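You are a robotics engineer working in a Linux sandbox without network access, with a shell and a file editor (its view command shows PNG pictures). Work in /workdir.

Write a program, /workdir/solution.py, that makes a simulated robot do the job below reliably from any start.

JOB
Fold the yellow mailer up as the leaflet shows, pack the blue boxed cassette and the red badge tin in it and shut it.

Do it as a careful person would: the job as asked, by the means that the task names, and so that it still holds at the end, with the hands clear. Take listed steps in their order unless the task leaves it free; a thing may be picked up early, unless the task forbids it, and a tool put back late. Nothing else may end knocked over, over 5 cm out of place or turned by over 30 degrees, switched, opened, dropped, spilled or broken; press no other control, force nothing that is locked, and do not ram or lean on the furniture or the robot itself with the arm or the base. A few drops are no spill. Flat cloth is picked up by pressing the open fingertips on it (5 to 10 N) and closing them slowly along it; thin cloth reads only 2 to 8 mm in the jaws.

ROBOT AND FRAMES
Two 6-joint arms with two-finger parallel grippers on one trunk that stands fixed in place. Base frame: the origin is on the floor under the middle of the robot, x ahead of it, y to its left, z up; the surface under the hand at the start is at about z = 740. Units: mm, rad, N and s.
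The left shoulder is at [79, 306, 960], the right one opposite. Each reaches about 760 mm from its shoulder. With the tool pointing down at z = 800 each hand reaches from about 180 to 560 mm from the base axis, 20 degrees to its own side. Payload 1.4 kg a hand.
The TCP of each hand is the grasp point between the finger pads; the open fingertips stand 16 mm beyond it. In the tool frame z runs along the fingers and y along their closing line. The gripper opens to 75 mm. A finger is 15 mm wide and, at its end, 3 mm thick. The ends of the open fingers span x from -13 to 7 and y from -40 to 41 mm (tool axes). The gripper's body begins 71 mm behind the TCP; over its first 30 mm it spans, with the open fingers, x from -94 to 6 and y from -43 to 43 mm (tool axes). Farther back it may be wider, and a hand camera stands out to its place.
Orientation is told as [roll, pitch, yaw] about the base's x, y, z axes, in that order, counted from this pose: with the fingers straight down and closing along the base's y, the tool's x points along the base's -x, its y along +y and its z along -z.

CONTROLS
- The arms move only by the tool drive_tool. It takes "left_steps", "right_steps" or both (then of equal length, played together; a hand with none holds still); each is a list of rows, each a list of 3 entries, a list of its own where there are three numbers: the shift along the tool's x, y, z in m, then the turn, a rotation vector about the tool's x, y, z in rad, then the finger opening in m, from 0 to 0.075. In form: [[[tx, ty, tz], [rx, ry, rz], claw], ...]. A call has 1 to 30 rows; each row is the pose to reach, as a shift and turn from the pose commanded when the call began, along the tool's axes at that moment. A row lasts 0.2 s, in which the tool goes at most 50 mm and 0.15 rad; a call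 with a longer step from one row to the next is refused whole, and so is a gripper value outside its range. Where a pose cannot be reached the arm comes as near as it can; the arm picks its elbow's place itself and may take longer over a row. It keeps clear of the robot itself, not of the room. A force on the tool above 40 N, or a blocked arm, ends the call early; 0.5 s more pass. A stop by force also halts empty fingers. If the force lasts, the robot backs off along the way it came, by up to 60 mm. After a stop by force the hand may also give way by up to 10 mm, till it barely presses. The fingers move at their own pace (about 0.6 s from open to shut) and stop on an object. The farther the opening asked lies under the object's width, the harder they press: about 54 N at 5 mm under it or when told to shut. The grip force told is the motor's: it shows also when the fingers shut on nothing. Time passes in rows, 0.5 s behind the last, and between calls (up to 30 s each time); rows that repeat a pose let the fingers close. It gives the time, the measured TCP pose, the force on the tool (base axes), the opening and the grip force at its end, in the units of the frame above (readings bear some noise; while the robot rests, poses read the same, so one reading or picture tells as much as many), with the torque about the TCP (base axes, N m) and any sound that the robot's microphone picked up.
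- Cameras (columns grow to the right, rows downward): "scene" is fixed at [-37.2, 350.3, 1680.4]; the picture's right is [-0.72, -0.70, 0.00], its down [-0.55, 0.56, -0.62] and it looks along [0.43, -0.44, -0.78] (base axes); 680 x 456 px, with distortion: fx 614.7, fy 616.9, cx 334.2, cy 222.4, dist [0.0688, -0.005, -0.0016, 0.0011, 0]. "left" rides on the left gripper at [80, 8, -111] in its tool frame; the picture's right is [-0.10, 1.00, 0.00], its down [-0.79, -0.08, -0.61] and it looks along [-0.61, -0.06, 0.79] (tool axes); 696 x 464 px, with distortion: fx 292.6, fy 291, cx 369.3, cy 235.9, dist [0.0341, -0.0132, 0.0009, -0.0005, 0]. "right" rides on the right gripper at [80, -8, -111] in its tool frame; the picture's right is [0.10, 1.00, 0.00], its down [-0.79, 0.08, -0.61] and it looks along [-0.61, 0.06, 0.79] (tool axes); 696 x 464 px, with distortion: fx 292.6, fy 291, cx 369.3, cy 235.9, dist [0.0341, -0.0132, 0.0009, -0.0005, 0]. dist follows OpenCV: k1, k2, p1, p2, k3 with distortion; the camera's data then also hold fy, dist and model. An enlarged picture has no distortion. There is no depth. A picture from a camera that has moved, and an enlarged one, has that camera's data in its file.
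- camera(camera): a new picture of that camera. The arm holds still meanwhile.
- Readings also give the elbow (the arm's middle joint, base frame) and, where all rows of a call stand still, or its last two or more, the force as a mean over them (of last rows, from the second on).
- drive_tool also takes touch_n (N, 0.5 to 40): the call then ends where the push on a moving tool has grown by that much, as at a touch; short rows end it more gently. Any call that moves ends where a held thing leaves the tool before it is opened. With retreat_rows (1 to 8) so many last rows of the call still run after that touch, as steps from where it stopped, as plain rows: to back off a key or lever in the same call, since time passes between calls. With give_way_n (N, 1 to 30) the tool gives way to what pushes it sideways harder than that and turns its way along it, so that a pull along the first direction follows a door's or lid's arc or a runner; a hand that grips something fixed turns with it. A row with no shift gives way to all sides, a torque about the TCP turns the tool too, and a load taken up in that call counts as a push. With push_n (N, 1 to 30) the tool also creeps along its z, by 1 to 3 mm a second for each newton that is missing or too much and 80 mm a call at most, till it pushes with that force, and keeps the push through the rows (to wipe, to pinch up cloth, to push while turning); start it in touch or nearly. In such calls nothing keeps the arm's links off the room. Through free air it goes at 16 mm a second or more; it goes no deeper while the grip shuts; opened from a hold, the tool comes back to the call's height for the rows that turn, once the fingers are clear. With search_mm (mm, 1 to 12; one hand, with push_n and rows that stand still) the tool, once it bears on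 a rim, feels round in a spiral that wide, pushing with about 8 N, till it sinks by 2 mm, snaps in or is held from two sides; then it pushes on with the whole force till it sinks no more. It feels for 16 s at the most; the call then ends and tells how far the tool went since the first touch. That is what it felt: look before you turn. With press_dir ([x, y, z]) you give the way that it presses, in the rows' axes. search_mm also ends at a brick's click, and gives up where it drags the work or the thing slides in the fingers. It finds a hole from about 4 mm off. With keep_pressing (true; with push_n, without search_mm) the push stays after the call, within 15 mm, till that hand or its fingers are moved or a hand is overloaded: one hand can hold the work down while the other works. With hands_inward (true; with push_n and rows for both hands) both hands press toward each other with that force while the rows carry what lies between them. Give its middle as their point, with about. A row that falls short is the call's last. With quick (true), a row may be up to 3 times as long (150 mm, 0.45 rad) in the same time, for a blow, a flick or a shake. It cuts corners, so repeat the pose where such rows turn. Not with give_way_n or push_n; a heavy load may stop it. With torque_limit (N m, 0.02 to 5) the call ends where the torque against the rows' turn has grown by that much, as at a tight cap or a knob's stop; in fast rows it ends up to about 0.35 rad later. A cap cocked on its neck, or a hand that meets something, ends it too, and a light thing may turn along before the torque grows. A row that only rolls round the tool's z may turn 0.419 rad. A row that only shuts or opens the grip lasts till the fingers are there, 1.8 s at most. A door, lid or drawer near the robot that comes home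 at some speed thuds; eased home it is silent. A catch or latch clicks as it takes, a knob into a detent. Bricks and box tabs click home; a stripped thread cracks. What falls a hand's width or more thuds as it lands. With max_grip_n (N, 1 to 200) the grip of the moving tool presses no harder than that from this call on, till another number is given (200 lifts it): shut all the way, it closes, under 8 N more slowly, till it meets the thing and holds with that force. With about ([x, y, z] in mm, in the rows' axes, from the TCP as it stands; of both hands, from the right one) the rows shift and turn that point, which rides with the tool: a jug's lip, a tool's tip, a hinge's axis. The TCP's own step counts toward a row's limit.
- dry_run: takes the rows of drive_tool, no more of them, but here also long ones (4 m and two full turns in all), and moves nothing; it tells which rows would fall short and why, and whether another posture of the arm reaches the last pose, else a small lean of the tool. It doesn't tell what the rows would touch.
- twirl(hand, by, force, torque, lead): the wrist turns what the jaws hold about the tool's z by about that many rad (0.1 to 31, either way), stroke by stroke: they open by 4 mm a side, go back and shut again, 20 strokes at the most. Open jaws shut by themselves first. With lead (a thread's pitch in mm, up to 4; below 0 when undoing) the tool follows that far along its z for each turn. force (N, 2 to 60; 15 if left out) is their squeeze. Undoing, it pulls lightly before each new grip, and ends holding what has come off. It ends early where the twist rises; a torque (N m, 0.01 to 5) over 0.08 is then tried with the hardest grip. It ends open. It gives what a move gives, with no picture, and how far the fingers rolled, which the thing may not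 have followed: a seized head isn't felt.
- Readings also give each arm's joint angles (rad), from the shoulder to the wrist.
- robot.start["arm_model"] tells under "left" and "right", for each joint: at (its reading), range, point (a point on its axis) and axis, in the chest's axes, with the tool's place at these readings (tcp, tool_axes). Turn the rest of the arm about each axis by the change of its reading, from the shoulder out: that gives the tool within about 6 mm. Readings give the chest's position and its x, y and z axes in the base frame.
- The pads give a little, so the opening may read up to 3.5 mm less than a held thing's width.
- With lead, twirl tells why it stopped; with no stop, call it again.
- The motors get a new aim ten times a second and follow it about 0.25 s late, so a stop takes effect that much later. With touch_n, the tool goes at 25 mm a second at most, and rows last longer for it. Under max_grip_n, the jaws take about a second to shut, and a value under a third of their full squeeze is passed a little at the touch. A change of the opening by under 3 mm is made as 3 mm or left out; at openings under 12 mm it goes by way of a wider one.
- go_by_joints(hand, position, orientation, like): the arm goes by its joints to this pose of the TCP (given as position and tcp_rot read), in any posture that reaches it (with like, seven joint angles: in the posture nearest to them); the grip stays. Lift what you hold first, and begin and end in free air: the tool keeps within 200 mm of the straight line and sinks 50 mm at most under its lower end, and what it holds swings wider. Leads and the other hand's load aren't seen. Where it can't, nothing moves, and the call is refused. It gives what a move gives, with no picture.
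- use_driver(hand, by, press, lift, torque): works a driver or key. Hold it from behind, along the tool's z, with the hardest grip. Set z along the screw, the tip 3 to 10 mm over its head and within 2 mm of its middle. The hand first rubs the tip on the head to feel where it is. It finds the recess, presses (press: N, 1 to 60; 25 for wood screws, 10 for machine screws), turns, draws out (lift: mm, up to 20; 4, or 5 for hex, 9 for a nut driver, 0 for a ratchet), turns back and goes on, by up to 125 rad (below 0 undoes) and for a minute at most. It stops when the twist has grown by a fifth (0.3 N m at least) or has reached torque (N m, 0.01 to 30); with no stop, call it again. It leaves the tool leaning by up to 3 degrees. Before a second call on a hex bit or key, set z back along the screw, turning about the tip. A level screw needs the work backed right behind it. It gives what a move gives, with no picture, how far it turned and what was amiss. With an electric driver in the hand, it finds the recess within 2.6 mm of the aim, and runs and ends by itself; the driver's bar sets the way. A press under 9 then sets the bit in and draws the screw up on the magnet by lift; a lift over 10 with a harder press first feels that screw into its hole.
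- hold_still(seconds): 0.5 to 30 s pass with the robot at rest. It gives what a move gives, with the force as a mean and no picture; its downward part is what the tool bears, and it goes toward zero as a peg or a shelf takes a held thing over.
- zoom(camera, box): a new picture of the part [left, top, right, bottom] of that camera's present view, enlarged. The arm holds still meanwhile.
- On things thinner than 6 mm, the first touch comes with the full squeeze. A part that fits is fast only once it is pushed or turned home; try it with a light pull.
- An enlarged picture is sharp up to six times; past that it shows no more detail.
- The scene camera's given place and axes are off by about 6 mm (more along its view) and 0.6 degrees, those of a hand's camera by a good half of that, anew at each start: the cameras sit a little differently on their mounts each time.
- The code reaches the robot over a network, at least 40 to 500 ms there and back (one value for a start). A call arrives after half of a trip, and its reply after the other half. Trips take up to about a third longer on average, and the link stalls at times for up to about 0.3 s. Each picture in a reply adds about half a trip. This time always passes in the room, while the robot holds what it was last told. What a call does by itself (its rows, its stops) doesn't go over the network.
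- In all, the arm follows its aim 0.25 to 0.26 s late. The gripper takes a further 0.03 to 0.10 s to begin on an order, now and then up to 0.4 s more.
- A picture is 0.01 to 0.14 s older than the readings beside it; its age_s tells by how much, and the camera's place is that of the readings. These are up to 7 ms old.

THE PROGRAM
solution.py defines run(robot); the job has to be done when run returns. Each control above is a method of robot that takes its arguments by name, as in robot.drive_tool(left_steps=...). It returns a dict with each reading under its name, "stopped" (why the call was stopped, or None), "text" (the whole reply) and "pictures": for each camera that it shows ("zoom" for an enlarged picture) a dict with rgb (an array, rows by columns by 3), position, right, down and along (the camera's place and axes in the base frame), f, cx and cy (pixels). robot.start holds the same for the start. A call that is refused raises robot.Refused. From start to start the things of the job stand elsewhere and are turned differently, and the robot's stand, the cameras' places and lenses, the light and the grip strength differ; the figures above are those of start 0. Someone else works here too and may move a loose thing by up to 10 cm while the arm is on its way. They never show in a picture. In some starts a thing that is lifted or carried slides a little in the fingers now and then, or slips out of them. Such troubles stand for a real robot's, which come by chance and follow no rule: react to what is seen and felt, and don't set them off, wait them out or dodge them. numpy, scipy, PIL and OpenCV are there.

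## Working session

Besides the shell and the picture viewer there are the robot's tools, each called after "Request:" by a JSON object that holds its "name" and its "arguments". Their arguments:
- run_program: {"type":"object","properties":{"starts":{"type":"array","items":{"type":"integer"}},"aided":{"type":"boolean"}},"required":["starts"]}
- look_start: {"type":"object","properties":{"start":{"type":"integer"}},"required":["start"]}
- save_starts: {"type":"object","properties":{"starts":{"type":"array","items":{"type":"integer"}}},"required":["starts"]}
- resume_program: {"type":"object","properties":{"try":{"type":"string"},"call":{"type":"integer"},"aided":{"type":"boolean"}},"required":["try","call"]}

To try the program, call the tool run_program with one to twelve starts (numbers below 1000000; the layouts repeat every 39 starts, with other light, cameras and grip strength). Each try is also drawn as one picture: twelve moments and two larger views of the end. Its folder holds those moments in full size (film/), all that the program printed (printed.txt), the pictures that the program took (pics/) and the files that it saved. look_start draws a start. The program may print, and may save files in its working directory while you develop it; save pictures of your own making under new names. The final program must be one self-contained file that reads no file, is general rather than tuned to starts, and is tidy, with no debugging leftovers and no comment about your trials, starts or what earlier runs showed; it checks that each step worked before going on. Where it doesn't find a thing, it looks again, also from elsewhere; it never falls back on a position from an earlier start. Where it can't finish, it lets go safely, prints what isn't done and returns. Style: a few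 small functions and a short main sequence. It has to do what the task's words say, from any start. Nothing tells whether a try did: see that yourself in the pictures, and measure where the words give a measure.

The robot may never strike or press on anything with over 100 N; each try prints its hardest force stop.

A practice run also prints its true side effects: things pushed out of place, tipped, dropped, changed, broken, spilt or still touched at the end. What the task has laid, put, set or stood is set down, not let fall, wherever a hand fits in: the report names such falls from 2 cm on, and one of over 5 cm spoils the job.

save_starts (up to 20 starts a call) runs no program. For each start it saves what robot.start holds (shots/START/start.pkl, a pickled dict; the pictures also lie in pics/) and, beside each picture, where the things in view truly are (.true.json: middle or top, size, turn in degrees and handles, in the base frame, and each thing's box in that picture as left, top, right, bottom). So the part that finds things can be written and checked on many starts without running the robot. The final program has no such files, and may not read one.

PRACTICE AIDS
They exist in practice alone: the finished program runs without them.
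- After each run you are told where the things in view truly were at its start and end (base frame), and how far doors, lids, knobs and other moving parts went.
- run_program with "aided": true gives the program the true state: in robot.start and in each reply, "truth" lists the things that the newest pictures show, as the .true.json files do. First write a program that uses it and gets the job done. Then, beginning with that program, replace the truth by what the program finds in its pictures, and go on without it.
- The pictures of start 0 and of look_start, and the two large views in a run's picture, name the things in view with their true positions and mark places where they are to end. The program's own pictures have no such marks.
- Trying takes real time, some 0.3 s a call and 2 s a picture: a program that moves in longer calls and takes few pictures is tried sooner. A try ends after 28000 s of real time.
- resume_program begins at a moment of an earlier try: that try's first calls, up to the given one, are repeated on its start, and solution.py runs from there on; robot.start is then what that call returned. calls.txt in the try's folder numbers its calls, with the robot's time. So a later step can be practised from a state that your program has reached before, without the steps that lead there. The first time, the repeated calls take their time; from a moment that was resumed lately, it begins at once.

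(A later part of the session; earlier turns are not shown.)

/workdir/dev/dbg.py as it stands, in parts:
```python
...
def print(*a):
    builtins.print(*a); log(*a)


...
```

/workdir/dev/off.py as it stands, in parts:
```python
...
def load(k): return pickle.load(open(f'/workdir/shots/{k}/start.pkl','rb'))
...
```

```bash
cd /workdir && cat dev/c_rig.py && sed -n 1,400p dev/b_vision.py
```

```text
# ---------------------------------------------------------------- moving and looking

HANDS = ('left', 'right')
SIDE = {'left': 1, 'right': -1}
OTHER = {'left': 'right', 'right': 'left'}


def pose_at(spot, hand, point, lean=0, pitch=0, yaw=0, finger=0):
    """The tool pose with the fingertips at a point (ahead, to the hand's own side, up) from spot.

    The hand leans to its own side, pitches toward its camera and yaws inward. With finger, the point
    is not between the tips but so far toward the outer one.
    """
    s = SIDE[hand]
    return (spot @ shift(point[0], s * point[1], point[2]) @ turn(Z, -s * yaw) @ turn(X, -s * lean)
            @ turn(Y, -pitch) @ frame(TOOL_DOWN) @ shift(-1.5, -s * finger, -TIP))


def leant(hand, pose, angle):
    """A pose leant about its fingertips toward the shoulder, which eases the wrist."""
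    tip = carry(pose, (0, 0, TIP))
    return turn(unit(np.cross(Z, (60, 300 * SIDE[hand], 0) - tip)), angle, tip) @ pose


def raised(hand, pose, height):
    """A pose above another. The higher and the farther out it is, the more it leans."""
    reach = np.linalg.norm(carry(pose, (0, 0, TIP))[:2] - (60, 300 * SIDE[hand]))
    return shift(z=height) @ leant(hand, pose, height * np.interp(reach, (250, 350), (0, 0.14)))


class Rig:
    """The robot, driven in true poses."""

    def __init__(self, robot):
        self.robot, self.world, self.clicks = robot, World(robot.start), 0
        self.note(robot.start)
        self.command = dict(self.joints)
        self.opening = {h: 75.0 for h in HANDS}
        self.carrying, self.holder, self.places = None, None, {}

    def note(self, reply):
        self.reply = reply
        self.clicks += str(reply.get('heard')).count('click')
        self.gaps = {h: reply[h + '_finger_gap'] for h in HANDS}
        self.joints = {h: chain.solve(read_pose(reply, h), np.degrees(reply[h + '_joint angles'])[JOINTS])[0]
                       for h, chain in self.world.chains.items()}

    def pose(self, hand):
        return self.world.tool(hand, self.joints[hand])

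    def tip(self, hand):
        return carry(self.pose(hand), (1.5, 0, TIP))

    def aim(self, hand):
        return self.world.tool(hand, self.command[hand])

    def readings_for(self, hand, pose, near):
        """The joint readings at which the tool truly has this pose."""
        offsets = self.world.x[self.world.OFFSETS[hand]]
        for first in (near, self.command[hand]):
            q, miss = self.world.chains[hand].solve(pose, first + offsets)
            if miss < 1:
                return q - offsets
        raise Failed(f'the {hand} hand cannot reach {np.round(pose[:3, 3])}')

    def readings_leaning(self, hand, pose):
        """The same for a pose in free air, which may lean as much as the reach demands."""
        for angle in range(0, 36, 5):
            with suppress(Failed):
                return self.readings_for(hand, leant(hand, pose, angle), self.world.chains[hand].zero)
        raise Failed(f'the {hand} hand cannot get near {np.round(pose[:3, 3])}')

    def play(self, tracks, **options):
        """Plays rows of (joint readings, opening) for one hand or both. Tells why it stopped, if it did."""
        chains, outcome = self.world.chains, None
        while len(next(iter(tracks.values()))):
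            leap = np.array([apart(chains[h].pose(self.command[h]), chains[h].pose(t[0][0])) for h, t in tracks.items()])
            count, steps = int((leap / (45, 8)).max()), {}
            tracks = {h: [(q, t[0][1]) for q in np.linspace(self.command[h], t[0][0], count + 2)[1:-1]] + t
                      for h, t in tracks.items()}
            for hand, track in tracks.items():
                moves = [inv(chains[hand].pose(self.command[hand])) @ chains[hand].pose(q) for q, _ in track[:30]]
                steps[hand + '_steps'] = [[(t[:3, 3] / 1000).tolist(), np.radians(rotvec(t)).tolist(), gap / 1000]
                                          for t, (_, gap) in zip(moves, track)]
                self.command[hand], self.opening[hand] = track[:30][-1]
            self.note(self.robot.drive_tool(**steps, **options))
            stopped, done = self.reply['stopped'], 30
            short = [h for h in tracks if f'{h} hand out of reach' in self.reply['text']]
            self.command.update({h: self.joints[h] for h in (tracks if stopped else short)})
            if stopped and 'held thing' in stopped and not self.carrying:
                done = 1 + np.argmin(sum(abs(np.array([q for q, _ in t[:30]]) - self.joints[h]).sum(1) for h, t in tracks.items()))
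            elif stopped and not {'touch_n', 'push_n'} & set(options):
                raise Failed(stopped)
            elif stopped:
                return stopped
            tracks, outcome = {h: t[done:] for h, t in tracks.items()}, 'out of reach' if short else outcome
        return outcome

    def move(self, speed=25, rest=0, left=None, right=None, **options):
        """Straight moves through waypoints, each a pose or (pose, opening); speed is in mm a row."""
        routes = {h: r if isinstance(r, list) else [r] for h, r in zip(HANDS, (left, right)) if r is not None}
        now = {h: (self.aim(h), self.opening[h]) for h in routes}
        tracks = {h: [] for h in routes}
        for k in range(max(map(len, routes.values()))):
            goals = {h: r[min(k, len(r) - 1)] for h, r in routes.items()}
            goals = {h: g if isinstance(g, tuple) else (g, now[h][1]) for h, g in goals.items()}
            spans = np.array([apart(now[h][0], goals[h][0]) for h in routes])
            count = int(np.ceil(max(spans[:, 0].max() / speed, spans[:, 1].max() / min(7, 0.6 * speed), 0.01)))
            for h, track in tracks.items():
                (a, gap_a), (b, gap_b) = now[h], goals[h]
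                for part in np.arange(1, count + 1) / count:
                    q = self.readings_for(h, between(a, b, part), track[-1][0] if track else self.command[h])
                    track.append((q, gap_a + (gap_b - gap_a) * part))
            now = goals
        return self.play({h: t + t[-1:] * rest for h, t in tracks.items()}, **options)

    def swing(self, left=None, right=None):
        """Goes through free air, joint by joint, to a pose or (pose, opening)."""
        goals = {h: g if isinstance(g, tuple) else (g, self.opening[h])
                 for h, g in zip(HANDS, (left, right)) if g is not None}
        ends = {h: self.readings_leaning(h, g[0]) for h, g in goals.items()}
        count = 2
        for h, end in ends.items():
            poses = [self.world.chains[h].pose(q) for q in np.linspace(self.command[h], end, 11)]
            count = max(count, int(np.ceil(10 * (np.array([apart(*p) for p in zip(poses, poses[1:])]) / (42, 7.5)).max())))
        self.play({h: [(q, goals[h][1]) for q in np.linspace(self.command[h], end, count + 1)[1:]]
                   for h, end in ends.items()}, **({} if self.carrying else {'max_grip_n': 200}))
        for h in ends:
            distance, angle = apart(self.pose(h), self.aim(h))
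            if distance > 12 or angle > 5:
                self.command[h] = self.joints[h]

    def settle(self, hand, pose, within=2, gain=0.5):
        """Creeps on till the tool is at the pose. In free air it overshoots; against a load the gain may be 1."""
        for _ in range(3):
            error = pose[:3, 3] - self.pose(hand)[:3, 3]
            if np.linalg.norm(error) < within:
                break
            self.move(rest=1, **{hand: shift(*np.clip(gain * error, -12, 12)) @ self.aim(hand)})

    def track(self, leads, **goals):
        """Takes hands to (pose, opening) against a load; each leads by as much as it has trailed so far."""
        self.move(speed=8, rest=1, **{h: (shift(*leads[h]) @ pose, opening) for h, (pose, opening) in goals.items()})
        for h, (pose, _) in goals.items():
            leads[h] = np.clip(leads[h] + 0.8 * (pose[:3, 3] - self.pose(h)[:3, 3]), -22, 22)

    def press(self, hand, force, route=None, rest=7, **options):
        """Presses straight down, on the spot or along a route."""
        self.holder = hand if options.get('keep_pressing') else self.holder
        stopped = self.move(rest=rest, push_n=force, press_dir=(-self.aim(hand)[2, :3]).tolist(),
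                            **{hand: self.aim(hand) if route is None else route}, **options)
        if stopped and route is not None and options.get('keep_pressing'):
            self.press(hand, force, **options)

    def wait(self, seconds):
        for part in np.diff([*range(0, seconds, 30), seconds]):
            self.note(self.robot.hold_still(seconds=int(part)))

    def rebase(self, hand):
        """Pressing shifts the commanded pose by an unknown amount; this sets it anew, in free air."""
        pose = self.world.chains[hand].pose(self.joints[hand])
        self.command[hand] = self.joints[hand]
        angles = Rotation.from_matrix(pose[:3, :3] @ TOOL_DOWN).as_euler('xyz')
        with suppress(self.robot.Refused):
            self.note(self.robot.go_by_joints(hand=hand, position=pose[:3, 3].tolist(), orientation=angles.tolist()))

    def spot(self):
        """The mailer's frame, turned by quarter turns so that its x points away from the robot."""
        return self.world.box() @ turn(Z, -90 * np.round(self.world.x[2] / 90))

    def view(self, camera):
        reply = self.robot.camera(camera=camera)
        self.clicks += str(reply.get('heard')).count('click')
        return self.world.masked(View(camera, reply['pictures'][camera], self.joints, self.gaps))

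    def look(self, *cameras):
        return self.world.locate([self.view(c) for c in cameras])


# ---------------------------------------------------------------- pictures

class View:
    """A picture, its lens, and where the robot says that it was taken."""

    def __init__(self, camera, picture, joints, gaps):
        self.camera, self.joints, self.gaps = camera, joints, gaps
        self.told = frame(np.transpose([picture[k] for k in ('right', 'down', 'along')]), picture['position'])
        self.focal = np.array([picture['f'], picture.get('fy') or picture['f']])
        self.centre = np.array([picture['cx'], picture['cy']])
        self.dist = np.array(picture['dist'] if 'dist' in picture else np.zeros(5), float)
        self.rgb = cv2.GaussianBlur(picture['rgb'].astype(np.float32), (0, 0), 0.7)
        self.size = np.array(self.rgb.shape[1::-1])
        red, green, blue = np.moveaxis(self.rgb, 2, 0)
        self.coloured = {'tin': (red - green > 0.27 * (red + green + 30)) & (green - blue < 0.25 * (red - green)),
                         'cassette': blue - np.maximum(red, green) > 0.25 * (blue + 15)}
        self.glow = green - blue
        self.yellow = self.glow / (green + blue + 15)

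    def project(self, pose, points):
        """Pixels of points; those behind or far beside the camera land outside the picture."""
        p = carry(inv(pose), points)
        x, y = np.moveaxis(np.clip(p[..., :2] / np.maximum(p[..., 2:], 1e-3), -2, 2), -1, 0)
        k1, k2, p1, p2, k3 = self.dist
        r2 = np.minimum(x * x + y * y, 3)
        gain = 1 + r2 * (k1 + r2 * (k2 + r2 * k3))
        return self.centre + self.focal * np.stack([x * gain + 2 * p1 * x * y + p2 * (r2 + 2 * x * x),
                                                    y * gain + 2 * p2 * x * y + p1 * (r2 + 2 * y * y)], -1)

    def shows(self, pixels, margin=3):
        return ((pixels > margin) & (pixels < self.size - 1 - margin)).all(-1)


def sample(image, pixels):
    return map_coordinates(image, [pixels[..., 1], pixels[..., 0]], order=1, mode='nearest')


def hidden_by_card(frames, eye, points, owner):
    hidden = np.zeros(len(points), bool)
    for k, t in enumerate(frames.values()):
        start, ends = carry(inv(t), eye), carry(inv(t), points)
        with np.errstate(divide='ignore', invalid='ignore'):
            part = start[2] / (start[2] - ends[:, 2])
            hit = start + part[:, None] * (ends - start)
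            ahead = (part > 0) & ((1 - part) * np.linalg.norm(ends - start, axis=1) > 2)
        hidden |= ahead & (panel_at(hit) == k) & (owner != k)
    return hidden


def visible_edges(frames, eye):
    """Samples on the edges that bound the card as seen from eye: flat points, normals, panels."""
    side = np.array([np.sign(carry(inv(t), eye)[2]) for t in frames.values()])
    crease = EDGE_BEYOND >= 0
    keep = ~crease | (side[EDGE_OWNER] != side[EDGE_BEYOND])
    points = EDGE_POINTS + HALF_CARD * (side[EDGE_OWNER, None] * Z + 0.7 * crease[:, None] * EDGE_NORMALS)
    stack = np.array(list(frames.values()))[EDGE_OWNER]
    world = place(stack, points)
    facing = abs(np.sum(stack[:, :3, 2] * (world - eye), 1)) / np.linalg.norm(world - eye, axis=1)
    keep &= (facing > 0.12) & ~hidden_by_card(frames, eye, place(stack, points - 2 * EDGE_NORMALS), EDGE_OWNER)
    keep &= ~hidden_by_card(frames, eye, world, EDGE_OWNER)
    return points[keep], EDGE_NORMALS[keep], EDGE_OWNER[keep]


def place(stack, points):
    return np.einsum('nij,nj->ni', stack[:, :3, :3], points) + stack[:, :3, 3]


def edge_strength(view, pixels, normals, steps):
    """How much the card seems to end at each of so many steps along the normals (0 to about 1)."""
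    line = pixels[:, None] + normals[:, None] * np.arange(steps[0] - 2, steps[-1] + 2.1, 0.5)[:, None]
    yellow, glow = sample(view.yellow, line), sample(view.glow, line)
    drop = (glow[:, 3:-5] - glow[:, 5:-3]) / (glow[:, :-8].clip(0) + 10)
    drop = np.maximum(drop, -0.6 * drop) + yellow[:, 3:-5] - yellow[:, 5:-3]
    return drop * np.clip((yellow[:, :-8] - 0.3) / 0.15, 0, 1)


def find_edges(view, pixels, normals, reach):
    """Offsets along the normals to the card's edges within reach, and which of them were found."""
    steps = np.arange(-np.ceil(reach.max()), np.ceil(reach.max()) + 0.1, 0.5)
    strength = edge_strength(view, pixels, normals, steps)
    best = np.argmax(np.minimum(strength, 0.35 + 0.2 * strength) * np.clip(1 - 0.5 * (steps / reach[:, None]) ** 2, 0, 1), 1)
    best = np.clip(best, 1, len(steps) - 2)
    a, b, c = (strength[np.arange(len(best)), best + i] for i in (-1, 0, 1))
    offsets = steps[best] + 0.5 * np.clip(0.5 * (a - c) / np.minimum(a - 2 * b + c, -1e-6), -1, 1)
    return offsets, (b > 0.06) & (abs(offsets) < reach)


# ---------------------------------------------------------------- what is known of the scene

# The range and the step in which a crease's angle is sought.
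SCANS = {'front': (-4, 105, 3), 'back': (-3, 105, 1.5), 'lid': (-50, 95, 2), 'tuck': (-30, 100, 4), 'wing': (-12, 120, 4),
         'front ear': (-36, 115, 4), 'back ear': (-36, 115, 4), 'outer': (0, 95, 3), 'top': (0, 100, 10), 'inner': (-40, 110, 4)}


class World:
    """Mean and covariance of the mailer's pose and folds, the joints' errors and the cameras' errors."""

    BOX, FOLDS, SCENE = slice(0, 3), slice(3, 19), slice(43, 49)
    OFFSETS = {'left': slice(19, 25), 'right': slice(31, 37)}
    MOUNTS = {'left': slice(25, 31), 'right': slice(37, 43), 'scene': SCENE}
< truncated lines 282-327 >
... 4 else 0.3)
        for offsets in self.OFFSETS.values():
            self.doubt(np.r_[offsets], self.WANDER)

    def tool(self, hand, joints, x=None):
        """Where a tool truly is at these readings."""
        return self.chains[hand].pose(joints + (self.x if x is None else x)[self.OFFSETS[hand]])

    def camera(self, view, x=None):
        x = self.x if x is None else x
        mount = twist(x[self.MOUNTS[view.camera]])
        if view.camera == 'scene':
            return view.told @ mount
        return self.tool(view.camera, view.joints[view.camera], x) @ self.lens[view.camera] @ mount

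    def masked(self, view):
        """Marks where in a picture the hands and forearms are, and where there is neither they nor card."""
        mask = np.zeros(view.size[::-1], np.uint8)
        pose = self.camera(view)
        for hand, chain in self.chains.items():
            tool = self.tool(hand, view.joints[hand])
            pieces = [carry(tool, p) for p in hand_hulls(view.gaps[hand])[:4 if hand == view.camera else 6]]
            if hand != view.camera:
                joints = [carry(t, p) for t, p in zip(chain.links(view.joints[hand]), chain.points)]
                ball = 45 * np.r_[np.eye(3), -np.eye(3)]
                pieces += [np.r_[a + ball, b + ball] for a, b in zip(joints[1:4], joints[2:5])]
            for piece in pieces:
                piece = np.concatenate([piece + part * (piece[:, None] - piece) for part in (0.25, 0.5)]).reshape(-1, 3)
                piece = piece[carry(inv(pose), piece)[:, 2] > 15]
                if len(piece):
                    cv2.fillConvexPoly(mask, cv2.convexHull(view.project(pose, piece).astype(np.int32)), 1)
        view.mask = cv2.dilate(mask, np.ones((9, 9), np.uint8))
        view.bare = cv2.erode(((view.yellow < 0.3) & (view.mask == 0)).astype(np.uint8), np.ones((5, 5), np.uint8))
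        return view

    def covered(self, view, x):
        """Where in a picture card should be, and is."""
        cover = np.zeros(view.size[::-1], np.uint8)
        for name, t in self.panels(x).items():
            cv2.fillPoly(cover, [view.project(view.pose, carry(t, OUTLINES[name])).astype(np.int32)], 1)
        return cover * (view.yellow > 0.3)

    def edges(self, view, x):
        """Visible edge samples: flat points, their panels, their pixels and their normals there."""
        frames, pose = self.panels(x), view.pose
        points, normals, owner = visible_edges(frames, pose[:3, 3])
        stack = np.array(list(frames.values()))[owner]
        pixels, out, along = (view.project(pose, place(stack, points + d))
                              for d in (0, normals / 2, np.cross(Z, normals) / 2))
        across = (along - pixels) @ [[0, 1], [-1, 0]]
        across *= (np.sign(np.sum(across * (out - pixels), 1)) / (np.linalg.norm(across, axis=1) + 1e-9))[:, None]
        keep = view.shows(pixels) & (sample(view.mask, pixels) == 0)
        return points[keep], owner[keep], pixels[keep], across[keep]

    def slopes(self, view, x, points, owner):
        """How the pixels of these samples move with the state and with the picture's own jitter."""
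        frames, pose = self.panels(x), view.pose
        world = place(np.array(list(frames.values()))[owner], points)
        pixels = view.project(pose, world)
        jac = np.zeros((len(points), 2, len(x) + 6))
        for i in range(19):
            nudged = np.array(list(self.panels(x + 0.1 * (np.arange(len(x)) == i)).values()))
            jac[..., i] = (view.project(pose, place(nudged[owner], points)) - pixels) / 0.1
        for i in range(6):
            jac[..., len(x) + i] = (view.project(pose @ twist(0.1 * np.eye(6)[i]), world) - pixels) / 0.1
        before = inv(self.camera(view, x))
        for i in np.r_[self.MOUNTS[view.camera], self.OFFSETS.get(view.camera, slice(0))]:
            move = before @ self.camera(view, x + 0.1 * (np.arange(len(x)) == i))
            jac[..., i] = jac[..., len(x):] @ np.r_[move[:3, 3], rotvec(move)] / 0.1
        return jac

    def fit(self, views):
        """Corrects the state by the card's edges in these pictures. Gives the samples found and sought, by panel."""
        n = len(self.x)
        prior = np.r_[self.x, np.zeros(6 * len(views))]
        cov = np.diag(np.r_[np.zeros(n), np.tile(self.JITTER, len(views)) ** 2])
        cov[:n, :n] = self.cov
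        state, stiffness = prior.copy(), np.linalg.inv(cov)
        for narrowing in (1, 1, 0.7, 0.5, 0.3, 0.2, 0.1, 0.05, 0, 0):
            samples = []
            for k, view in enumerate(views):
                own = slice(n + 6 * k, n + 6 * k + 6)
                view.pose = self.camera(view, state[:n]) @ twist(state[own])
                points, owner, pixels, across = self.edges(view, state[:n])
                if not len(points):
                    continue
                slope = np.einsum('ni,nij->nj', across, self.slopes(view, state[:n], points, owner))
                jac = np.zeros((len(points), len(state)))
                jac[:, :n], jac[:, own] = slope[:, :n], slope[:, n:]
                scale = np.linalg.norm(slope[:, n:n + 2], axis=1)
                reach = np.clip(3 * narrowing * np.sqrt(np.sum(jac @ cov * jac, 1)), 2 + scale, 50)
                offset, hit = find_edges(view, pixels, across, reach)
                faint = sample(self.covered(view, state[:n]), pixels + 3 * across) > 0
                samples.append((jac, offset, reach, 1 + scale, owner, hit, faint))
            if not samples:
                return np.zeros((len(NAMES), 2))
            jac, offset, reach, noise, owner, hit, faint = map(np.concatenate, zip(*samples))
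            step = np.zeros(len(state))
            for tolerance in (1, 0.5, 0.3, 0.3, 0.3):
                weight = hit / (1 + ((offset - jac @ step) / (tolerance * reach)) ** 2) ** 2
                weight /= noise ** 2 + (0.5 * reach * (narrowing > 0)) ** 2
                information = stiffness + jac.T * weight @ jac
                step = np.linalg.solve(information, jac.T * weight @ offset - stiffness @ (state - prior))
            state += step
        self.x, self.cov = state[:n], np.linalg.inv(information)[:n, :n]
        good = hit & (abs(offset - jac @ step) < 0.7 * noise)
        return np.transpose([np.bincount(owner, w, len(NAMES)) for w in (good, np.where(faint & ~good, 0.4, 1))])

    def likeness(self, view, x):
        """How well a picture bears out a state: edges count for it, blank edges and faces that are not yellow against."""
        _, _, pixels, across = self.edges(view, x)
        strength = edge_strength(view, pixels, across, (-2, 2)).max(1) if len(pixels) else np.zeros(0)
        faces = view.project(view.pose, place(np.array(list(self.panels(x).values()))[CARD_OWNER], CARD_POINTS))
        return np.sum(np.clip(strength / 0.12, 0, 1) - 0.5) - 1.5 * sample(view.bare, faces[view.shows(faces)]).sum()

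    def scan(self, views, name, expected):
        """The angle of a crease that the pictures bear out best, if that is clearly not the present one."""
        index = 2 + NAMES.index(name)
        angles = np.r_[self.x[index], np.arange(*SCANS[name if isinstance(name, str) else name[0]])]
        scores = [sum(self.likeness(v, np.where(np.arange(len(self.x)) == index, a, self.x)) for v in views) for a in angles]
        return angles[np.argmax(scores - np.minimum(abs(angles - expected) / 8, 4) + 3 * (angles == angles[0]))]

    def adjust(self, views):
        """Fits the pictures, trying other angles for doubtful creases whose edges are missing. Gives the share found."""
        guess, cov = self.x.copy(), self.cov.copy()
        counts = self.fit(views)
        changed = False
        for index, name in enumerate(NAMES[1:], 3):
            good, total = counts[BRANCHES[name]].sum(0)
            if name in self.unsure and good < 0.8 * total and counts[:, 0].sum() > 0.5 * counts[:, 1].sum():
                angle = self.scan(views, name, guess[index])
                if abs(angle - self.x[index]) > 4:
                    guess[index], self.x[index], changed = angle, angle, True
        if changed:
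            self.x, self.cov = guess, cov
            counts = self.fit(views)
        return counts[:, 0].sum() / max(counts[:, 1].sum(), 60)

    def locate(self, views):
        """Finds the mailer in pictures: as expected, else folded as when last seen, else farther off."""
        self.drift()
        prior, cov, results = self.x.copy(), self.cov.copy(), []
        self.shares = []
        guesses = [prior[self.FOLDS]] + ([self.seen] if abs(self.seen - prior[self.FOLDS]).max() > 12 else [])
        for reach, folds in [(reach, folds) for reach in (0, 120) for folds in guesses]:
            self.x, self.cov = prior.copy(), cov.copy()
            self.x[self.FOLDS] = folds
            if reach:
                self.search(views, reach, 40)
            share = self.adjust(views)
            if share > 0.6:
                results.append((sum(self.likeness(v, self.x) for v in views) - 6 * len(results), self.x, self.cov))
            self.shares.append(round(100 * share))
            if share > 0.8:
                break
        _, self.x, self.cov = max(results, key=lambda result: result[0], default=(0, prior, cov))
        if results:
            self.seen, self.unsure = self.x[self.FOLDS].copy(), set()
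        return bool(results)

    def search(self, views, reach, turned):
        """Seeks the mailer's place within reach (mm, degrees) by where the pictures are yellow."""
        frames = folded(shift(z=TABLE + HALF_CARD), self.x[self.FOLDS])
        points = place(np.array(list(frames.values()))[CARD_OWNER], CARD_POINTS)
        maps = []
        for view in views:
            pose = self.camera(view)
            votes = np.where(view.yellow > 0.3, 1.0, -1.0) * (view.mask == 0)
            votes[[0, -1]] = votes[:, [0, -1]] = 0
            maps.append((view, pose, cv2.blur(votes, (5, 5))))
        best = self.x[:3]
        for spans, steps in (((reach, reach, turned), (20, 20, 10)), ((20, 20, 10), (5, 5, 2.5))):
            xs, ys, yaws = (b + np.arange(-(a // s), a // s + 1) * s for b, a, s in zip(best, spans, steps))
            places = np.array([(x, y, 0) for x in xs for y in ys])
            scores = np.array([sum(sample(votes, view.project(pose, places[:, None] + carry(turn(Z, yaw), points))).sum(1)
                                   for view, pose, votes in maps) for yaw in yaws])
            i, k = np.unravel_index(scores.argmax(), scores.shape)
            best = np.r_[places[k, :2], yaws[i]]
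        self.cov[:3], self.cov[:, :3] = 0, 0
        self.doubt(np.arange(3), (10, 10, 3), best)

    def fit_fingertips(self, view):
        """Corrects a hand camera's mount by where it sees the open fingertips. Tells whether it saw both."""
        tips = np.array([(6.5, s * (view.gaps[view.camera] / 2 + 1.5), 15.3) for s in (-1, 1)])
        mount = self.MOUNTS[view.camera]

        def pixels(x):
            return view.project(self.lens[view.camera] @ twist(x[mount]), tips).ravel()
        seen = [fingertip(view, guess) for guess in pixels(self.x).reshape(2, 2)]
        if any(p is None for p in seen):
            return False
        return self.correct(pixels, np.ravel(seen), 0.7)

    def touched(self, hand, joints, gap, height):
        """Corrects an arm's errors by the height at which its fingertips bear on something."""
        ends = np.concatenate([finger[:4] for finger in hand_hulls(gap)[:2]])
        self.correct(lambda x: carry(self.tool(hand, joints, x), ends)[:, 2].min(keepdims=True), height, 0.8)

    def correct(self, predict, seen, noise):
        """Takes in a measurement unless it is implausible."""
        now = predict(self.x)
        jac = np.transpose([(predict(self.x + 0.1 * e) - now) / 0.1 for e in np.eye(len(self.x))])
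        error, spread = seen - now, jac @ self.cov @ jac.T + noise ** 2 * np.eye(len(now))
        if error @ np.linalg.solve(spread, error) > 25:
            return False
        gain = self.cov @ jac.T @ np.linalg.inv(spread)
        self.x, self.cov = self.x + gain @ error, self.cov - gain @ jac @ self.cov
        return True


def fingertip(view, guess):
    """The apex of the dark finger that points up the picture near guess, or None."""
    u, v = np.round(guess).astype(int) - 30
    patch = cv2.resize(view.rgb[v:v + 70, u:u + 60, 0], None, fx=4, fy=4, interpolation=cv2.INTER_CUBIC)
    ground, finger = np.median(patch[:60]), np.percentile(patch[-30:], 8)
    _, labels = cv2.connectedComponents((patch < (ground + finger) / 2).astype(np.uint8))
    blob = labels == np.bincount(labels[-1][labels[-1] > 0], minlength=2).argmax()
    rows, columns = np.nonzero(blob)
    if finger > 0.6 * ground or not len(rows) or not 0 < rows.min() < 230 or not 40 < blob[rows.min() + 40].sum() < 88:
        return None
    return u + columns[rows < rows.min() + 10].mean() / 4 - 0.375, v + rows.min() / 4 - 0.5


# ---------------------------------------------------------------- tin and cassette in pictures

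SHAPES = {'tin': {'flat': np.array([(*polar(25, a), z) for a in range(0, 360, 15) for z in (1, 18)])},
          'cassette': {'upright': block((-8.5, 8.5), (-54.5, 54.5), (17, 78)),
                       'flat': block((-35, 35), (-54.5, 54.5), (16, 17))}}


def find_thing(world, view, name, height=TABLE):
    """The best match of a thing's outline with a patch of its colour: overlap, how it lies, and its frame."""
    pose, best = world.camera(view), (0, None, None)
    mask = cv2.morphologyEx(view.coloured[name].astype(np.uint8), cv2.MORPH_CLOSE, np.ones((7, 7), np.uint8))
    for contour in cv2.findContours(mask, cv2.RETR_EXTERNAL, cv2.CHAIN_APPROX_SIMPLE)[0]:
        patch = cv2.convexHull(contour).astype(np.float32)
        ray = pose[:3, :3] @ np.r_[(patch.mean((0, 1)) - view.centre) / view.focal, 1]
        for posture, shape in SHAPES[name].items():
            guess = pose[:3, 3] + ray * (height + shape[:, 2].mean() - pose[2, 3]) / min(ray[2], -0.01)
            if cv2.contourArea(contour) < 60 or not (170 < guess[0] < 720 and abs(guess[1]) < 750):
                continue

            def mismatch(p):
                pixels = view.project(pose, carry(shift(p[0], p[1], height) @ turn(Z, p[2]), shape))
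                outline = cv2.convexHull(pixels.astype(np.float32))
                common = cv2.intersectConvexConvex(outline, patch)[0]
                return -common / (cv2.contourArea(outline) + cv2.contourArea(patch) - common)
            first = np.array(min(((*guess[:2], yaw) for yaw in range(-90, 90, 15)), key=mismatch))
            fit = minimize(mismatch, first, method='Nelder-Mead', tol=0.05,
                           options={'initial_simplex': first + 8 * np.eye(4, 3, -1)})
            if -fit.fun > best[0]:
                best = -fit.fun, posture, shift(*fit.x[:2], height) @ turn(Z, fit.x[2] if name == 'cassette' else 0)
    return best
```

```bash
cd /workdir && ls runs | grep -E '^07[6-8]'; sed -n 280,305p runs/076_start38/calls.txt | cut -c1-260; cat runs/076_start38/printed.txt; sed -n 100,160p dev/b_vision.py
```

```text
076_start1003
076_start137
076_start146
076_start2024
076_start31415
076_start32
076_start33
076_start34
076_start35
076_start36
076_start37
076_start38
077_start38
078_start38
280 419.6 s drive_tool
281 420.7 s drive_tool
282 421.7 s drive_tool
283 423.9 s drive_tool
284 424.1 s camera
285 426.0 s drive_tool
286 427.3 s drive_tool
287 428.3 s drive_tool
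288 429.4 s drive_tool
289 430.4 s drive_tool
290 436.9 s drive_tool
291 440.4 s drive_tool
292 444.2 s drive_tool
293 446.5 s drive_tool
294 447.5 s drive_tool
295 448.5 s drive_tool
296 450.0 s drive_tool
297 452.0 s drive_tool
298 452.9 s go_by_joints
299 454.3 s drive_tool
300 456.4 s drive_tool
301 457.2 s go_by_joints
302 458.9 s drive_tool
303 459.0 s camera
304 459.2 s camera
305 460.4 s camera
Stopped: the mailer is not to be seen. Not done: raising the back wall, raising the front wall, turning the mailer, turning in the left ears, turning in the right ears, rolling the right wall, rolling the left wall, moving the box, packing the cassette, packing the tin, moving the box to the middle, bending the left wing, bending the right wing, shutting the lid
    BOX, FOLDS, SCENE = slice(0, 3), slice(3, 19), slice(43, 49)
    OFFSETS = {'left': slice(19, 25), 'right': slice(31, 37)}
    MOUNTS = {'left': slice(25, 31), 'right': slice(37, 43), 'scene': SCENE}
    JITTER = np.array([1.0, 1.0, 1.0, 0.3, 0.3, 0.3])
    WANDER = np.array([0.06, 0.05, 0.05, 0.12, 0.12, 0.12])

    def __init__(self, start):
        self.chains = {h: Chain(start['arm_model'][h], np.array(start['chest position'])) for h in self.OFFSETS}
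        self.lens = {h: inv(read_pose(start, h)) @ View(h, start['pictures'][h], None, None).told for h in self.chains}
        arm = [0.8, 0.6, 0.6, 1.8, 1.8, 1.8, 3, 3, 3.5, 0.35, 0.35, 0.35]
        self.x, self.seen, self.unsure, self.locked = np.zeros(49), np.zeros(16), set(), set()
        self.cov = np.diag(np.r_[15, 15, 4, [0.2] * 16, arm, arm, 5, 5, 8, 0.6, 0.6, 0.6] ** 2)

    def box(self, x=None):
        x = self.x if x is None else x
        return shift(x[0], x[1], TABLE + HALF_CARD) @ turn(Z, x[2])

    def panels(self, x=None):
        return folded(self.box(x), (self.x if x is None else x)[self.FOLDS])

    def angle(self, name):
        return self.x[2 + NAMES.index(name)]

    def doubt(self, index, spread, value=None):
        """Something may have changed by about spread, or is now near value."""
        self.cov[index, index] += np.square(spread)
        if value is not None:
            self.x[index] = value

    def expect(self, name, angle, spread):
        """A crease should now stand near an angle. With a wide spread, it is sought if it is not seen there."""
        if name not in self.locked:
            self.doubt(2 + NAMES.index(name), spread, angle)
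            self.unsure |= {name} if spread >= 6 else set()

    def lock(self, *names):
        """These creases are now held square."""
        for name in names:
            index = 2 + NAMES.index(name)
            self.cov[index], self.cov[:, index] = 0, 0
            self.doubt(index, 1.2, 90)
            self.seen[index - 3] = 90
        self.locked |= set(names)
        self.unsure -= self.locked

    def drift(self):
        """Between two looks, bent creases creep and the arms' errors change."""
        for index, name in enumerate(NAMES[1:], 3):
            self.doubt(index, 0 if name in self.locked else 2 if abs(self.x[index]) > 4 else 0.3)
        for offsets in self.OFFSETS.values():
            self.doubt(np.r_[offsets], self.WANDER)

    def tool(self, hand, joints, x=None):
        """Where a tool truly is at these readings."""
        return self.chains[hand].pose(joints + (self.x if x is None else x)[self.OFFSETS[hand]])

    def camera(self, view, x=None):
        x = self.x if x is None else x
        mount = twist(x[self.MOUNTS[view.camera]])
        if view.camera == 'scene':
            return view.told @ mount
```

```bash
cd /workdir && cat dev/dbg.py; ls shots | head -60 | tr '\n' ' '
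```

```text
# ================================================================ development only
import pickle, copy, builtins, traceback, time
np.set_printoptions(suppress=True, precision=1, linewidth=220)
TRUTH, RIG, COUNT = {}, [], [0]
_LOG = open('log.txt', 'a') if __name__ != '__main__' else None
THINGS = ('yellow mailer', 'blue boxed cassette', 'red badge tin')
TNAME = {'front': 'front wall', 'back': 'back wall', 'lid': 'lid', 'tuck': 'tuck flap'}
for _s, _w in ((1, 'right'), (-1, 'left')):
    TNAME.update({('front ear', _s): _w + ' front ear', ('back ear', _s): _w + ' back ear', ('wing', _s): _w + ' lid wing',
                  ('outer', _s): _w + ' outer wall', ('top', _s): _w + ' wall top', ('inner', _s): _w + ' inner wall'})


def log(*a):
    builtins.print(*a, file=_LOG, flush=True)


def print(*a):
    builtins.print(*a); log(*a)


def short(n):
    return n if isinstance(n, str) else {'front ear': 'fe', 'back ear': 'be'}.get(n[0], n[0][:3]) + ('R' if n[1] > 0 else 'L')


def overlay(world, view, scale=1):
    im = np.clip(view.rgb, 0, 255)
    im = (255 * (im / 255) ** 0.8).astype(np.uint8)
    if scale != 1: im = cv2.resize(im, None, fx=scale, fy=scale, interpolation=cv2.INTER_CUBIC)
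    if not hasattr(view, 'pose'): view.pose = world.camera(view)
    _, _, pixels, across = world.edges(view, world.x)
    if len(pixels):
        off, hit = find_edges(view, pixels, across, np.full(len(pixels), 3.0))
        for p, o, h in zip(pixels, off, hit):
            cv2.circle(im, tuple(np.round((p + .5) * scale - .5).astype(int)), 1, (0, 0, 255) if h and abs(o) < 1.8 else (255, 0, 0), -1)
    cs, _ = cv2.findContours(view.mask, cv2.RETR_LIST, cv2.CHAIN_APPROX_SIMPLE)
    cv2.drawContours(im, [(c * scale).astype(np.int32) for c in cs], -1, (0, 160, 0), 1)
    return im[..., ::-1]


def snapshot(rig):
    return ({k: v for k, v in rig.world.__dict__.items() if k != 'chains'},
            {k: v for k, v in rig.__dict__.items() if k not in ('robot', 'world', 'reply')})


def dump(name, what):
    with open(name, 'ab') as f: pickle.dump(what, f)


def loads(path):
    out = []
    with open(path, 'rb') as f:
        while True:
            try: out.append(pickle.load(f))
            except EOFError: return out


class Spy:
    def __init__(self, robot, n=0):
        self._r = robot; self.start = robot.start; self.n = n; self.Refused = robot.Refused; self.keep(robot.start)
    def keep(self, r):
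        self.t = r.get('t') or self.__dict__.get('t', 0)
        if r.get('pictures'):
            self.fresh = {t['name'].replace('yellow mailer ', ''): t for t in r.get('truth', [])}
            TRUTH.update(self.fresh)
            for p in r['pictures'].values(): p['call'], p['truth'] = self.n, self.fresh
    def __getattr__(self, name):
        def call(**kw):
            if RIG: dump('states.pkl', (self.n, *snapshot(RIG[0])))
            self.n += 1
            try: r = getattr(self._r, name)(**kw)
            except self.Refused as e:
                log(f'   [{self.n}] {name} REFUSED', str(e)[:200]); raise
            self.keep(r)
            odd = [l for l in r['text'].split('\n') if not l.startswith(('t:', 'left_', 'right_', 'chest', 'left joints', 'right joints', 'taken', 'stop')) and 'f, cx and cy' not in l]
            odd = [l for l in odd if not any(w in l for w in ('keeps pressing', 'pushes with', 'mean force', 'averaged'))]
            st = str(r['stopped'] or '').replace('stopped in ', '').replace('; the commanded pose is now the measured one', '').replace('(the readings are from after the stop)', '').replace('the force on the tool passed its limit at', 'FORCE')
            if odd or (st and 'held thing' not in st): log(f'   [{self.n}]', st, '|', ' / '.join(odd)[:300])
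            return r
        return call


def where():
    import sys
    return ' < '.join(f'{f.name}:{f.lineno}' for f in traceback.extract_tb(sys.exc_info()[2])[::-1] if f.name not in ('<lambda>', 'call', 'attempt', 'play', '_p', 'move'))


def truly(name):
    t = TRUTH.get({'tin': THINGS[2], 'cassette': THINGS[1]}[name])
    return t and (t['centre'], t['yaw'], t['tilt'])


def trace(*a):
    rig = RIG[0]
    if a[0] == 'STEP':
        rig.step = [n for n, _ in STEPS].index(a[1])
    if a[0] in ('STEP', 'PROBLEM'):
        dump('steps.pkl', (rig.robot.n, a[0], *snapshot(rig)))
        a += (f't={rig.robot.t}',)
    if a[0] == 'PROBLEM': a = (a[0], a[1][:60], *a[2:])
    log(f'[{rig.robot.n}]', *[round(float(v), 1) if isinstance(v, float) and abs(v) > 1 else v for v in a])


_view_init = View.__init__
def _vi(self, camera, picture, joints, gaps):
    _view_init(self, camera, picture, joints, gaps); self.args = (camera, {k: v for k, v in picture.items() if k != 'rgb'}, joints, gaps)
View.__init__ = _vi


_locate = World.locate
def _loc(W, views):
    before = copy.deepcopy({k: v for k, v in W.__dict__.items() if k != 'chains'})
    t0 = time.process_time()
    ok = _locate(W, views)
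    t0 = time.process_time() - t0
    if not _LOG: return ok
    n = RIG[0].robot.n
    seen = {}
    for v in views: seen.update(v.args[1].get('truth', {}))
    dump('looks.pkl', (n, before, [v.args for v in views], W.x, ok))
    ims = [cv2.copyMakeBorder(i := overlay(W, v), 0, max(0, 464 - i.shape[0]), 0, 0, 0)[:464] for v in views]
    cv2.imwrite(f'fit{n:04d}.jpg', np.hstack(ims))
    s = f'[{n}] look {"".join(v.camera[0] for v in views)} {"" if ok else "NOT FOUND "}{W.shares} {t0:.0f}s box {W.x[:3].round()}'
    m = seen.get('yellow mailer')
    if m:
        e = W.x[:3] - (*m['centre'][:2], m['yaw']); e[2] = (e[2] + 180) % 360 - 180
        s += f' err {e.round()}' + (f' TILT {m["tilt"]}' if m['tilt'] > 2 else '')
    for k, name in enumerate(NAMES[1:]):
        t, a = seen.get(TNAME[name]), W.angle(name)
        fresh = name in before['unsure']
        if t and abs(a - t['now']) > 6: s += f' {short(name)} {a:.0f}/{t["now"]:.0f}!'
        elif t and (fresh or abs(a - before['seen'][k]) > 4): s += f' {short(name)} {a:.0f}/{t["now"]:.0f}'
        elif not t and (fresh or abs(a - before['seen'][k]) > 4): s += f' {short(name)} {a:.0f}'
    log(s)
    return ok
World.locate = _loc


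_play = Rig.play
def _p(self, tracks, **o):
    out = 'raised'
    try:
        out = _play(self, tracks, **o)
    finally:
        if _LOG:
            dump('moves.pkl', dict(n=self.robot.n, out=out, opts=o, command=dict(self.command), joints=dict(self.joints), raw={k: v for k, v in self.reply.items() if k not in ('pictures', 'truth')}, moved=list(tracks)))
    return out
Rig.play = _p


def watch(rig, tag, hand, cam=None):
    if not WATCH: return
    B = inv(rig.spot()); g = rig.gaps[hand] / 2
    rig.clicks += str(rig.robot.camera(camera=cam or hand).get('heard')).count('click')
    f = rig.robot.fresh
    log(f'[{rig.robot.n}]', tag, hand[0], 'tips', carry(B @ rig.pose(hand), [(1.5, -g, TIP), (1.5, g, TIP)]).ravel().round(), 'lead', (carry(B @ rig.aim(hand), (0, 0, TIP)) - carry(B @ rig.pose(hand), (0, 0, TIP))).round(),
        'F', np.round(rig.reply[hand + '_ft_force']), 'gap', rig.gaps[hand],
        ' '.join(f'{short(n)}={f[TNAME[n]]["now"]:.0f}' for n in NAMES[1:] if TNAME[n] in f and abs(f[TNAME[n]]['now'] - rig.world.angle(n)) > 4),
        *[(k[:3], t['centre'], t['yaw'], t['tilt']) for k, t in f.items() if k in THINGS[1:] and tag in ('grasped', 'stood')])


WATCH, RESUME, LAST, ONCE = True, [], 99, False
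_Rig, _run = Rig, run


def run(robot):
    global Rig, STEPS
    first = 0
    if RESUME:
        def d(c):
            return sum(abs(np.degrees(robot.start[h + '_joint angles'])[JOINTS] - c[1][3]['joints'][h]).sum() for h in HANDS)
        cands = [(r, s) for r, n in RESUME for s in loads(f'/workdir/runs/{r}/steps.pkl') if s[0] == n][::-1]
        name, (n, kind, w, r) = min(cands, key=d)
        start = pickle.load(open(f'/workdir/runs/{name}/start.pkl', 'rb'))
        spy = Spy(robot, n); spy.start = start
        rig = _Rig(spy); rig.world.__dict__.update(w); rig.__dict__.update(r); rig.reply = robot.start
        first = rig.step
        log('resumed', name, n, kind, round(d((name, (n, kind, w, r))), 1))
    else:
        spy = Spy(robot); start = robot.start; rig = _Rig(spy); kind = 'STEP'
    pickle.dump(start, open('start.pkl', 'wb'))
    RIG.append(rig)
    try:
        if kind == 'PROBLEM':
            let_go(rig); find_mailer(rig)
        for k, (name, step) in list(enumerate(STEPS))[first:LAST + 1]:
            trace('STEP', name)
            problem = attempt(rig, step) if not ONCE else step(rig)
            if problem:
                attempt(rig, let_go)
                print(f'Stopped: {problem}. Not done:', name)
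                return
        print('DONE', rig.robot.t)
    except Exception:
        print(traceback.format_exc()[-300:])
0 1 10 11 12 13 14 15 16 17 18 19 2 3 39 4 40 41 42 43 44 45 46 47 48 49 5 50 51 52 53 54 55 56 57 58 6 7 8 9 
```

```bash
cd /workdir && ls shots/0 shots/0/pics; python3 - <<'E'
import json,glob
for s in list(range(0,20))+list(range(39,59)):
    f=glob.glob(f'shots/{s}/pics/*scene.true.json') or glob.glob(f'shots/{s}/*scene*.true.json')
    if not f: continue
    d=json.load(open(f[0]))
    if s==0: print(d if len(str(d))<1500 else str(d)[:1500])
    break
E
for s in 20 21 22 23 24 25 26 27 28 29 30 31; do ls runs/073_start$s | tr '\n' ' '; echo; break; done; ls runs/076_start38/pics | head -5
```

```text
shots/0:
pics
start.pkl

shots/0/pics:
000_left.json
000_left.png
000_left.true.json
000_right.json
000_right.png
000_right.true.json
000_scene.json
000_scene.png
000_scene.true.json
{'time_s': 0.0, 'things': [{'name': 'yellow mailer', 'centre': [363.0, -133.0, 741.0], 'size': [166.0, 108.0, 3.0], 'yaw': -58.0, 'tilt': 0, 'foot_top_z': [740.0, 743.0], 'box': [327, 235, 402, 320]}, {'name': 'blue boxed cassette', 'centre': [447.0, 196.0, 783.0], 'size': [109.0, 70.0, 17.0], 'yaw': -91.0, 'tilt': 90, 'foot_top_z': [748.0, 818.0], 'box': [155, 319, 223, 373]}, {'name': 'yellow mailer inside', 'top': [367.0, -130.0, 743.0], 'size': [122.0, 81.0], 'yaw': -58.0}, {'name': 'red badge tin', 'centre': [370.0, -445.0, 749.0], 'size': [50.0, 50.0, 18.0], 'yaw': -152.0, 'tilt': 0, 'foot_top_z': [740.0, 758.0], 'box': [453, 168, 478, 191]}, {'name': 'yellow mailer right front ear', 'centre': [347.0, -264.0, 741.0], 'handles': [[360.0, -278.0, 741.0]], 'moves': 'turns', 'axis': [-0.85, -0.53, 0.0], 'pivot': [333.0, -245.0, 741.0], 'now': -0.0, 'shut_open': [90.0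, 0.0], 'box': [403, 226, 433, 250]}, {'name': 'yellow mailer right wall top', 'centre': [441.0, -258.0, 741.0], 'moves': 'turns', 'axis': [-0.85, -0.53, 0.0], 'pivot': [439.0, -255.0, 741.0], 'now': 0.0, 'shut_open': [90.0, 0.0], 'box': [354, 208, 405, 219]}, {'name': 'yellow mailer right outer wall', 'centre': [423.0, -229.0, 741.0], 'moves': 'turns', 'axis': [-0.85, -0.53, 0.0], 'pivot': [407.0, -203.0, 741.0], 'now': -0.0, 'shut_open': [90.0, 0.0], 'box': [346, 211, 406, 244]}, {'name': 'yellow mailer right inner wall', 'centre': [459.0, -286.0, 741.0], 'handles': [[471.0, -305.0, 741.0]], 'moves': 'turns', 
calls.txt film film.png pics printed.txt solution.py 
000_left.json
000_left.png
000_right.json
000_right.png
000_scene.json
```

Request:
{"name": "save_starts", "arguments": {"starts": [20,21,22,23,24,25,26,27,28,29,30,31,32,33,34,35,36,37,38]}}

```text
shots/20: start.pkl, pics/000_scene.true.json, pics/000_right.true.json, pics/000_left.true.json
shots/21: start.pkl, pics/000_scene.true.json, pics/000_right.true.json, pics/000_left.true.json
shots/22: start.pkl, pics/000_scene.true.json, pics/000_right.true.json, pics/000_left.true.json
shots/23: start.pkl, pics/000_scene.true.json, pics/000_right.true.json, pics/000_left.true.json
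shots/24: start.pkl, pics/000_scene.true.json, pics/000_right.true.json, pics/000_left.true.json
shots/25: start.pkl, pics/000_scene.true.json, pics/000_right.true.json, pics/000_left.true.json
shots/26: start.pkl, pics/000_scene.true.json, pics/000_right.true.json, pics/000_left.true.json
shots/27: start.pkl, pics/000_scene.true.json, pics/000_right.true.json, pics/000_left.true.json
shots/28: start.pkl, pics/000_scene.true.json, pics/000_right.true.json, pics/000_left.true.json
shots/29: start.pkl, pics/000_scene.true.json, pics/000_right.true.json, pics/000_left.true.json
shots/30: start.pkl, pics/000_scene.true.json, pics/000_right.true.json, pics/000_left.true.json
shots/31: start.pkl, pics/000_scene.true.json, pics/000_right.true.json, pics/000_left.true.json
shots/32: start.pkl, pics/000_scene.true.json, pics/000_right.true.json, pics/000_left.true.json
shots/33: start.pkl, pics/000_scene.true.json, pics/000_right.true.json, pics/000_left.true.json
shots/34: start.pkl, pics/000_scene.true.json, pics/000_right.true.json, pics/000_left.true.json
shots/35: start.pkl, pics/000_scene.true.json, pics/000_right.true.json, pics/000_left.true.json
shots/36: start.pkl, pics/000_scene.true.json, pics/000_right.true.json, pics/000_left.true.json
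shots/37: start.pkl, pics/000_scene.true.json, pics/000_right.true.json, pics/000_left.true.json
shots/38: start.pkl, pics/000_scene.true.json, pics/000_right.true.json, pics/000_left.true.json
```

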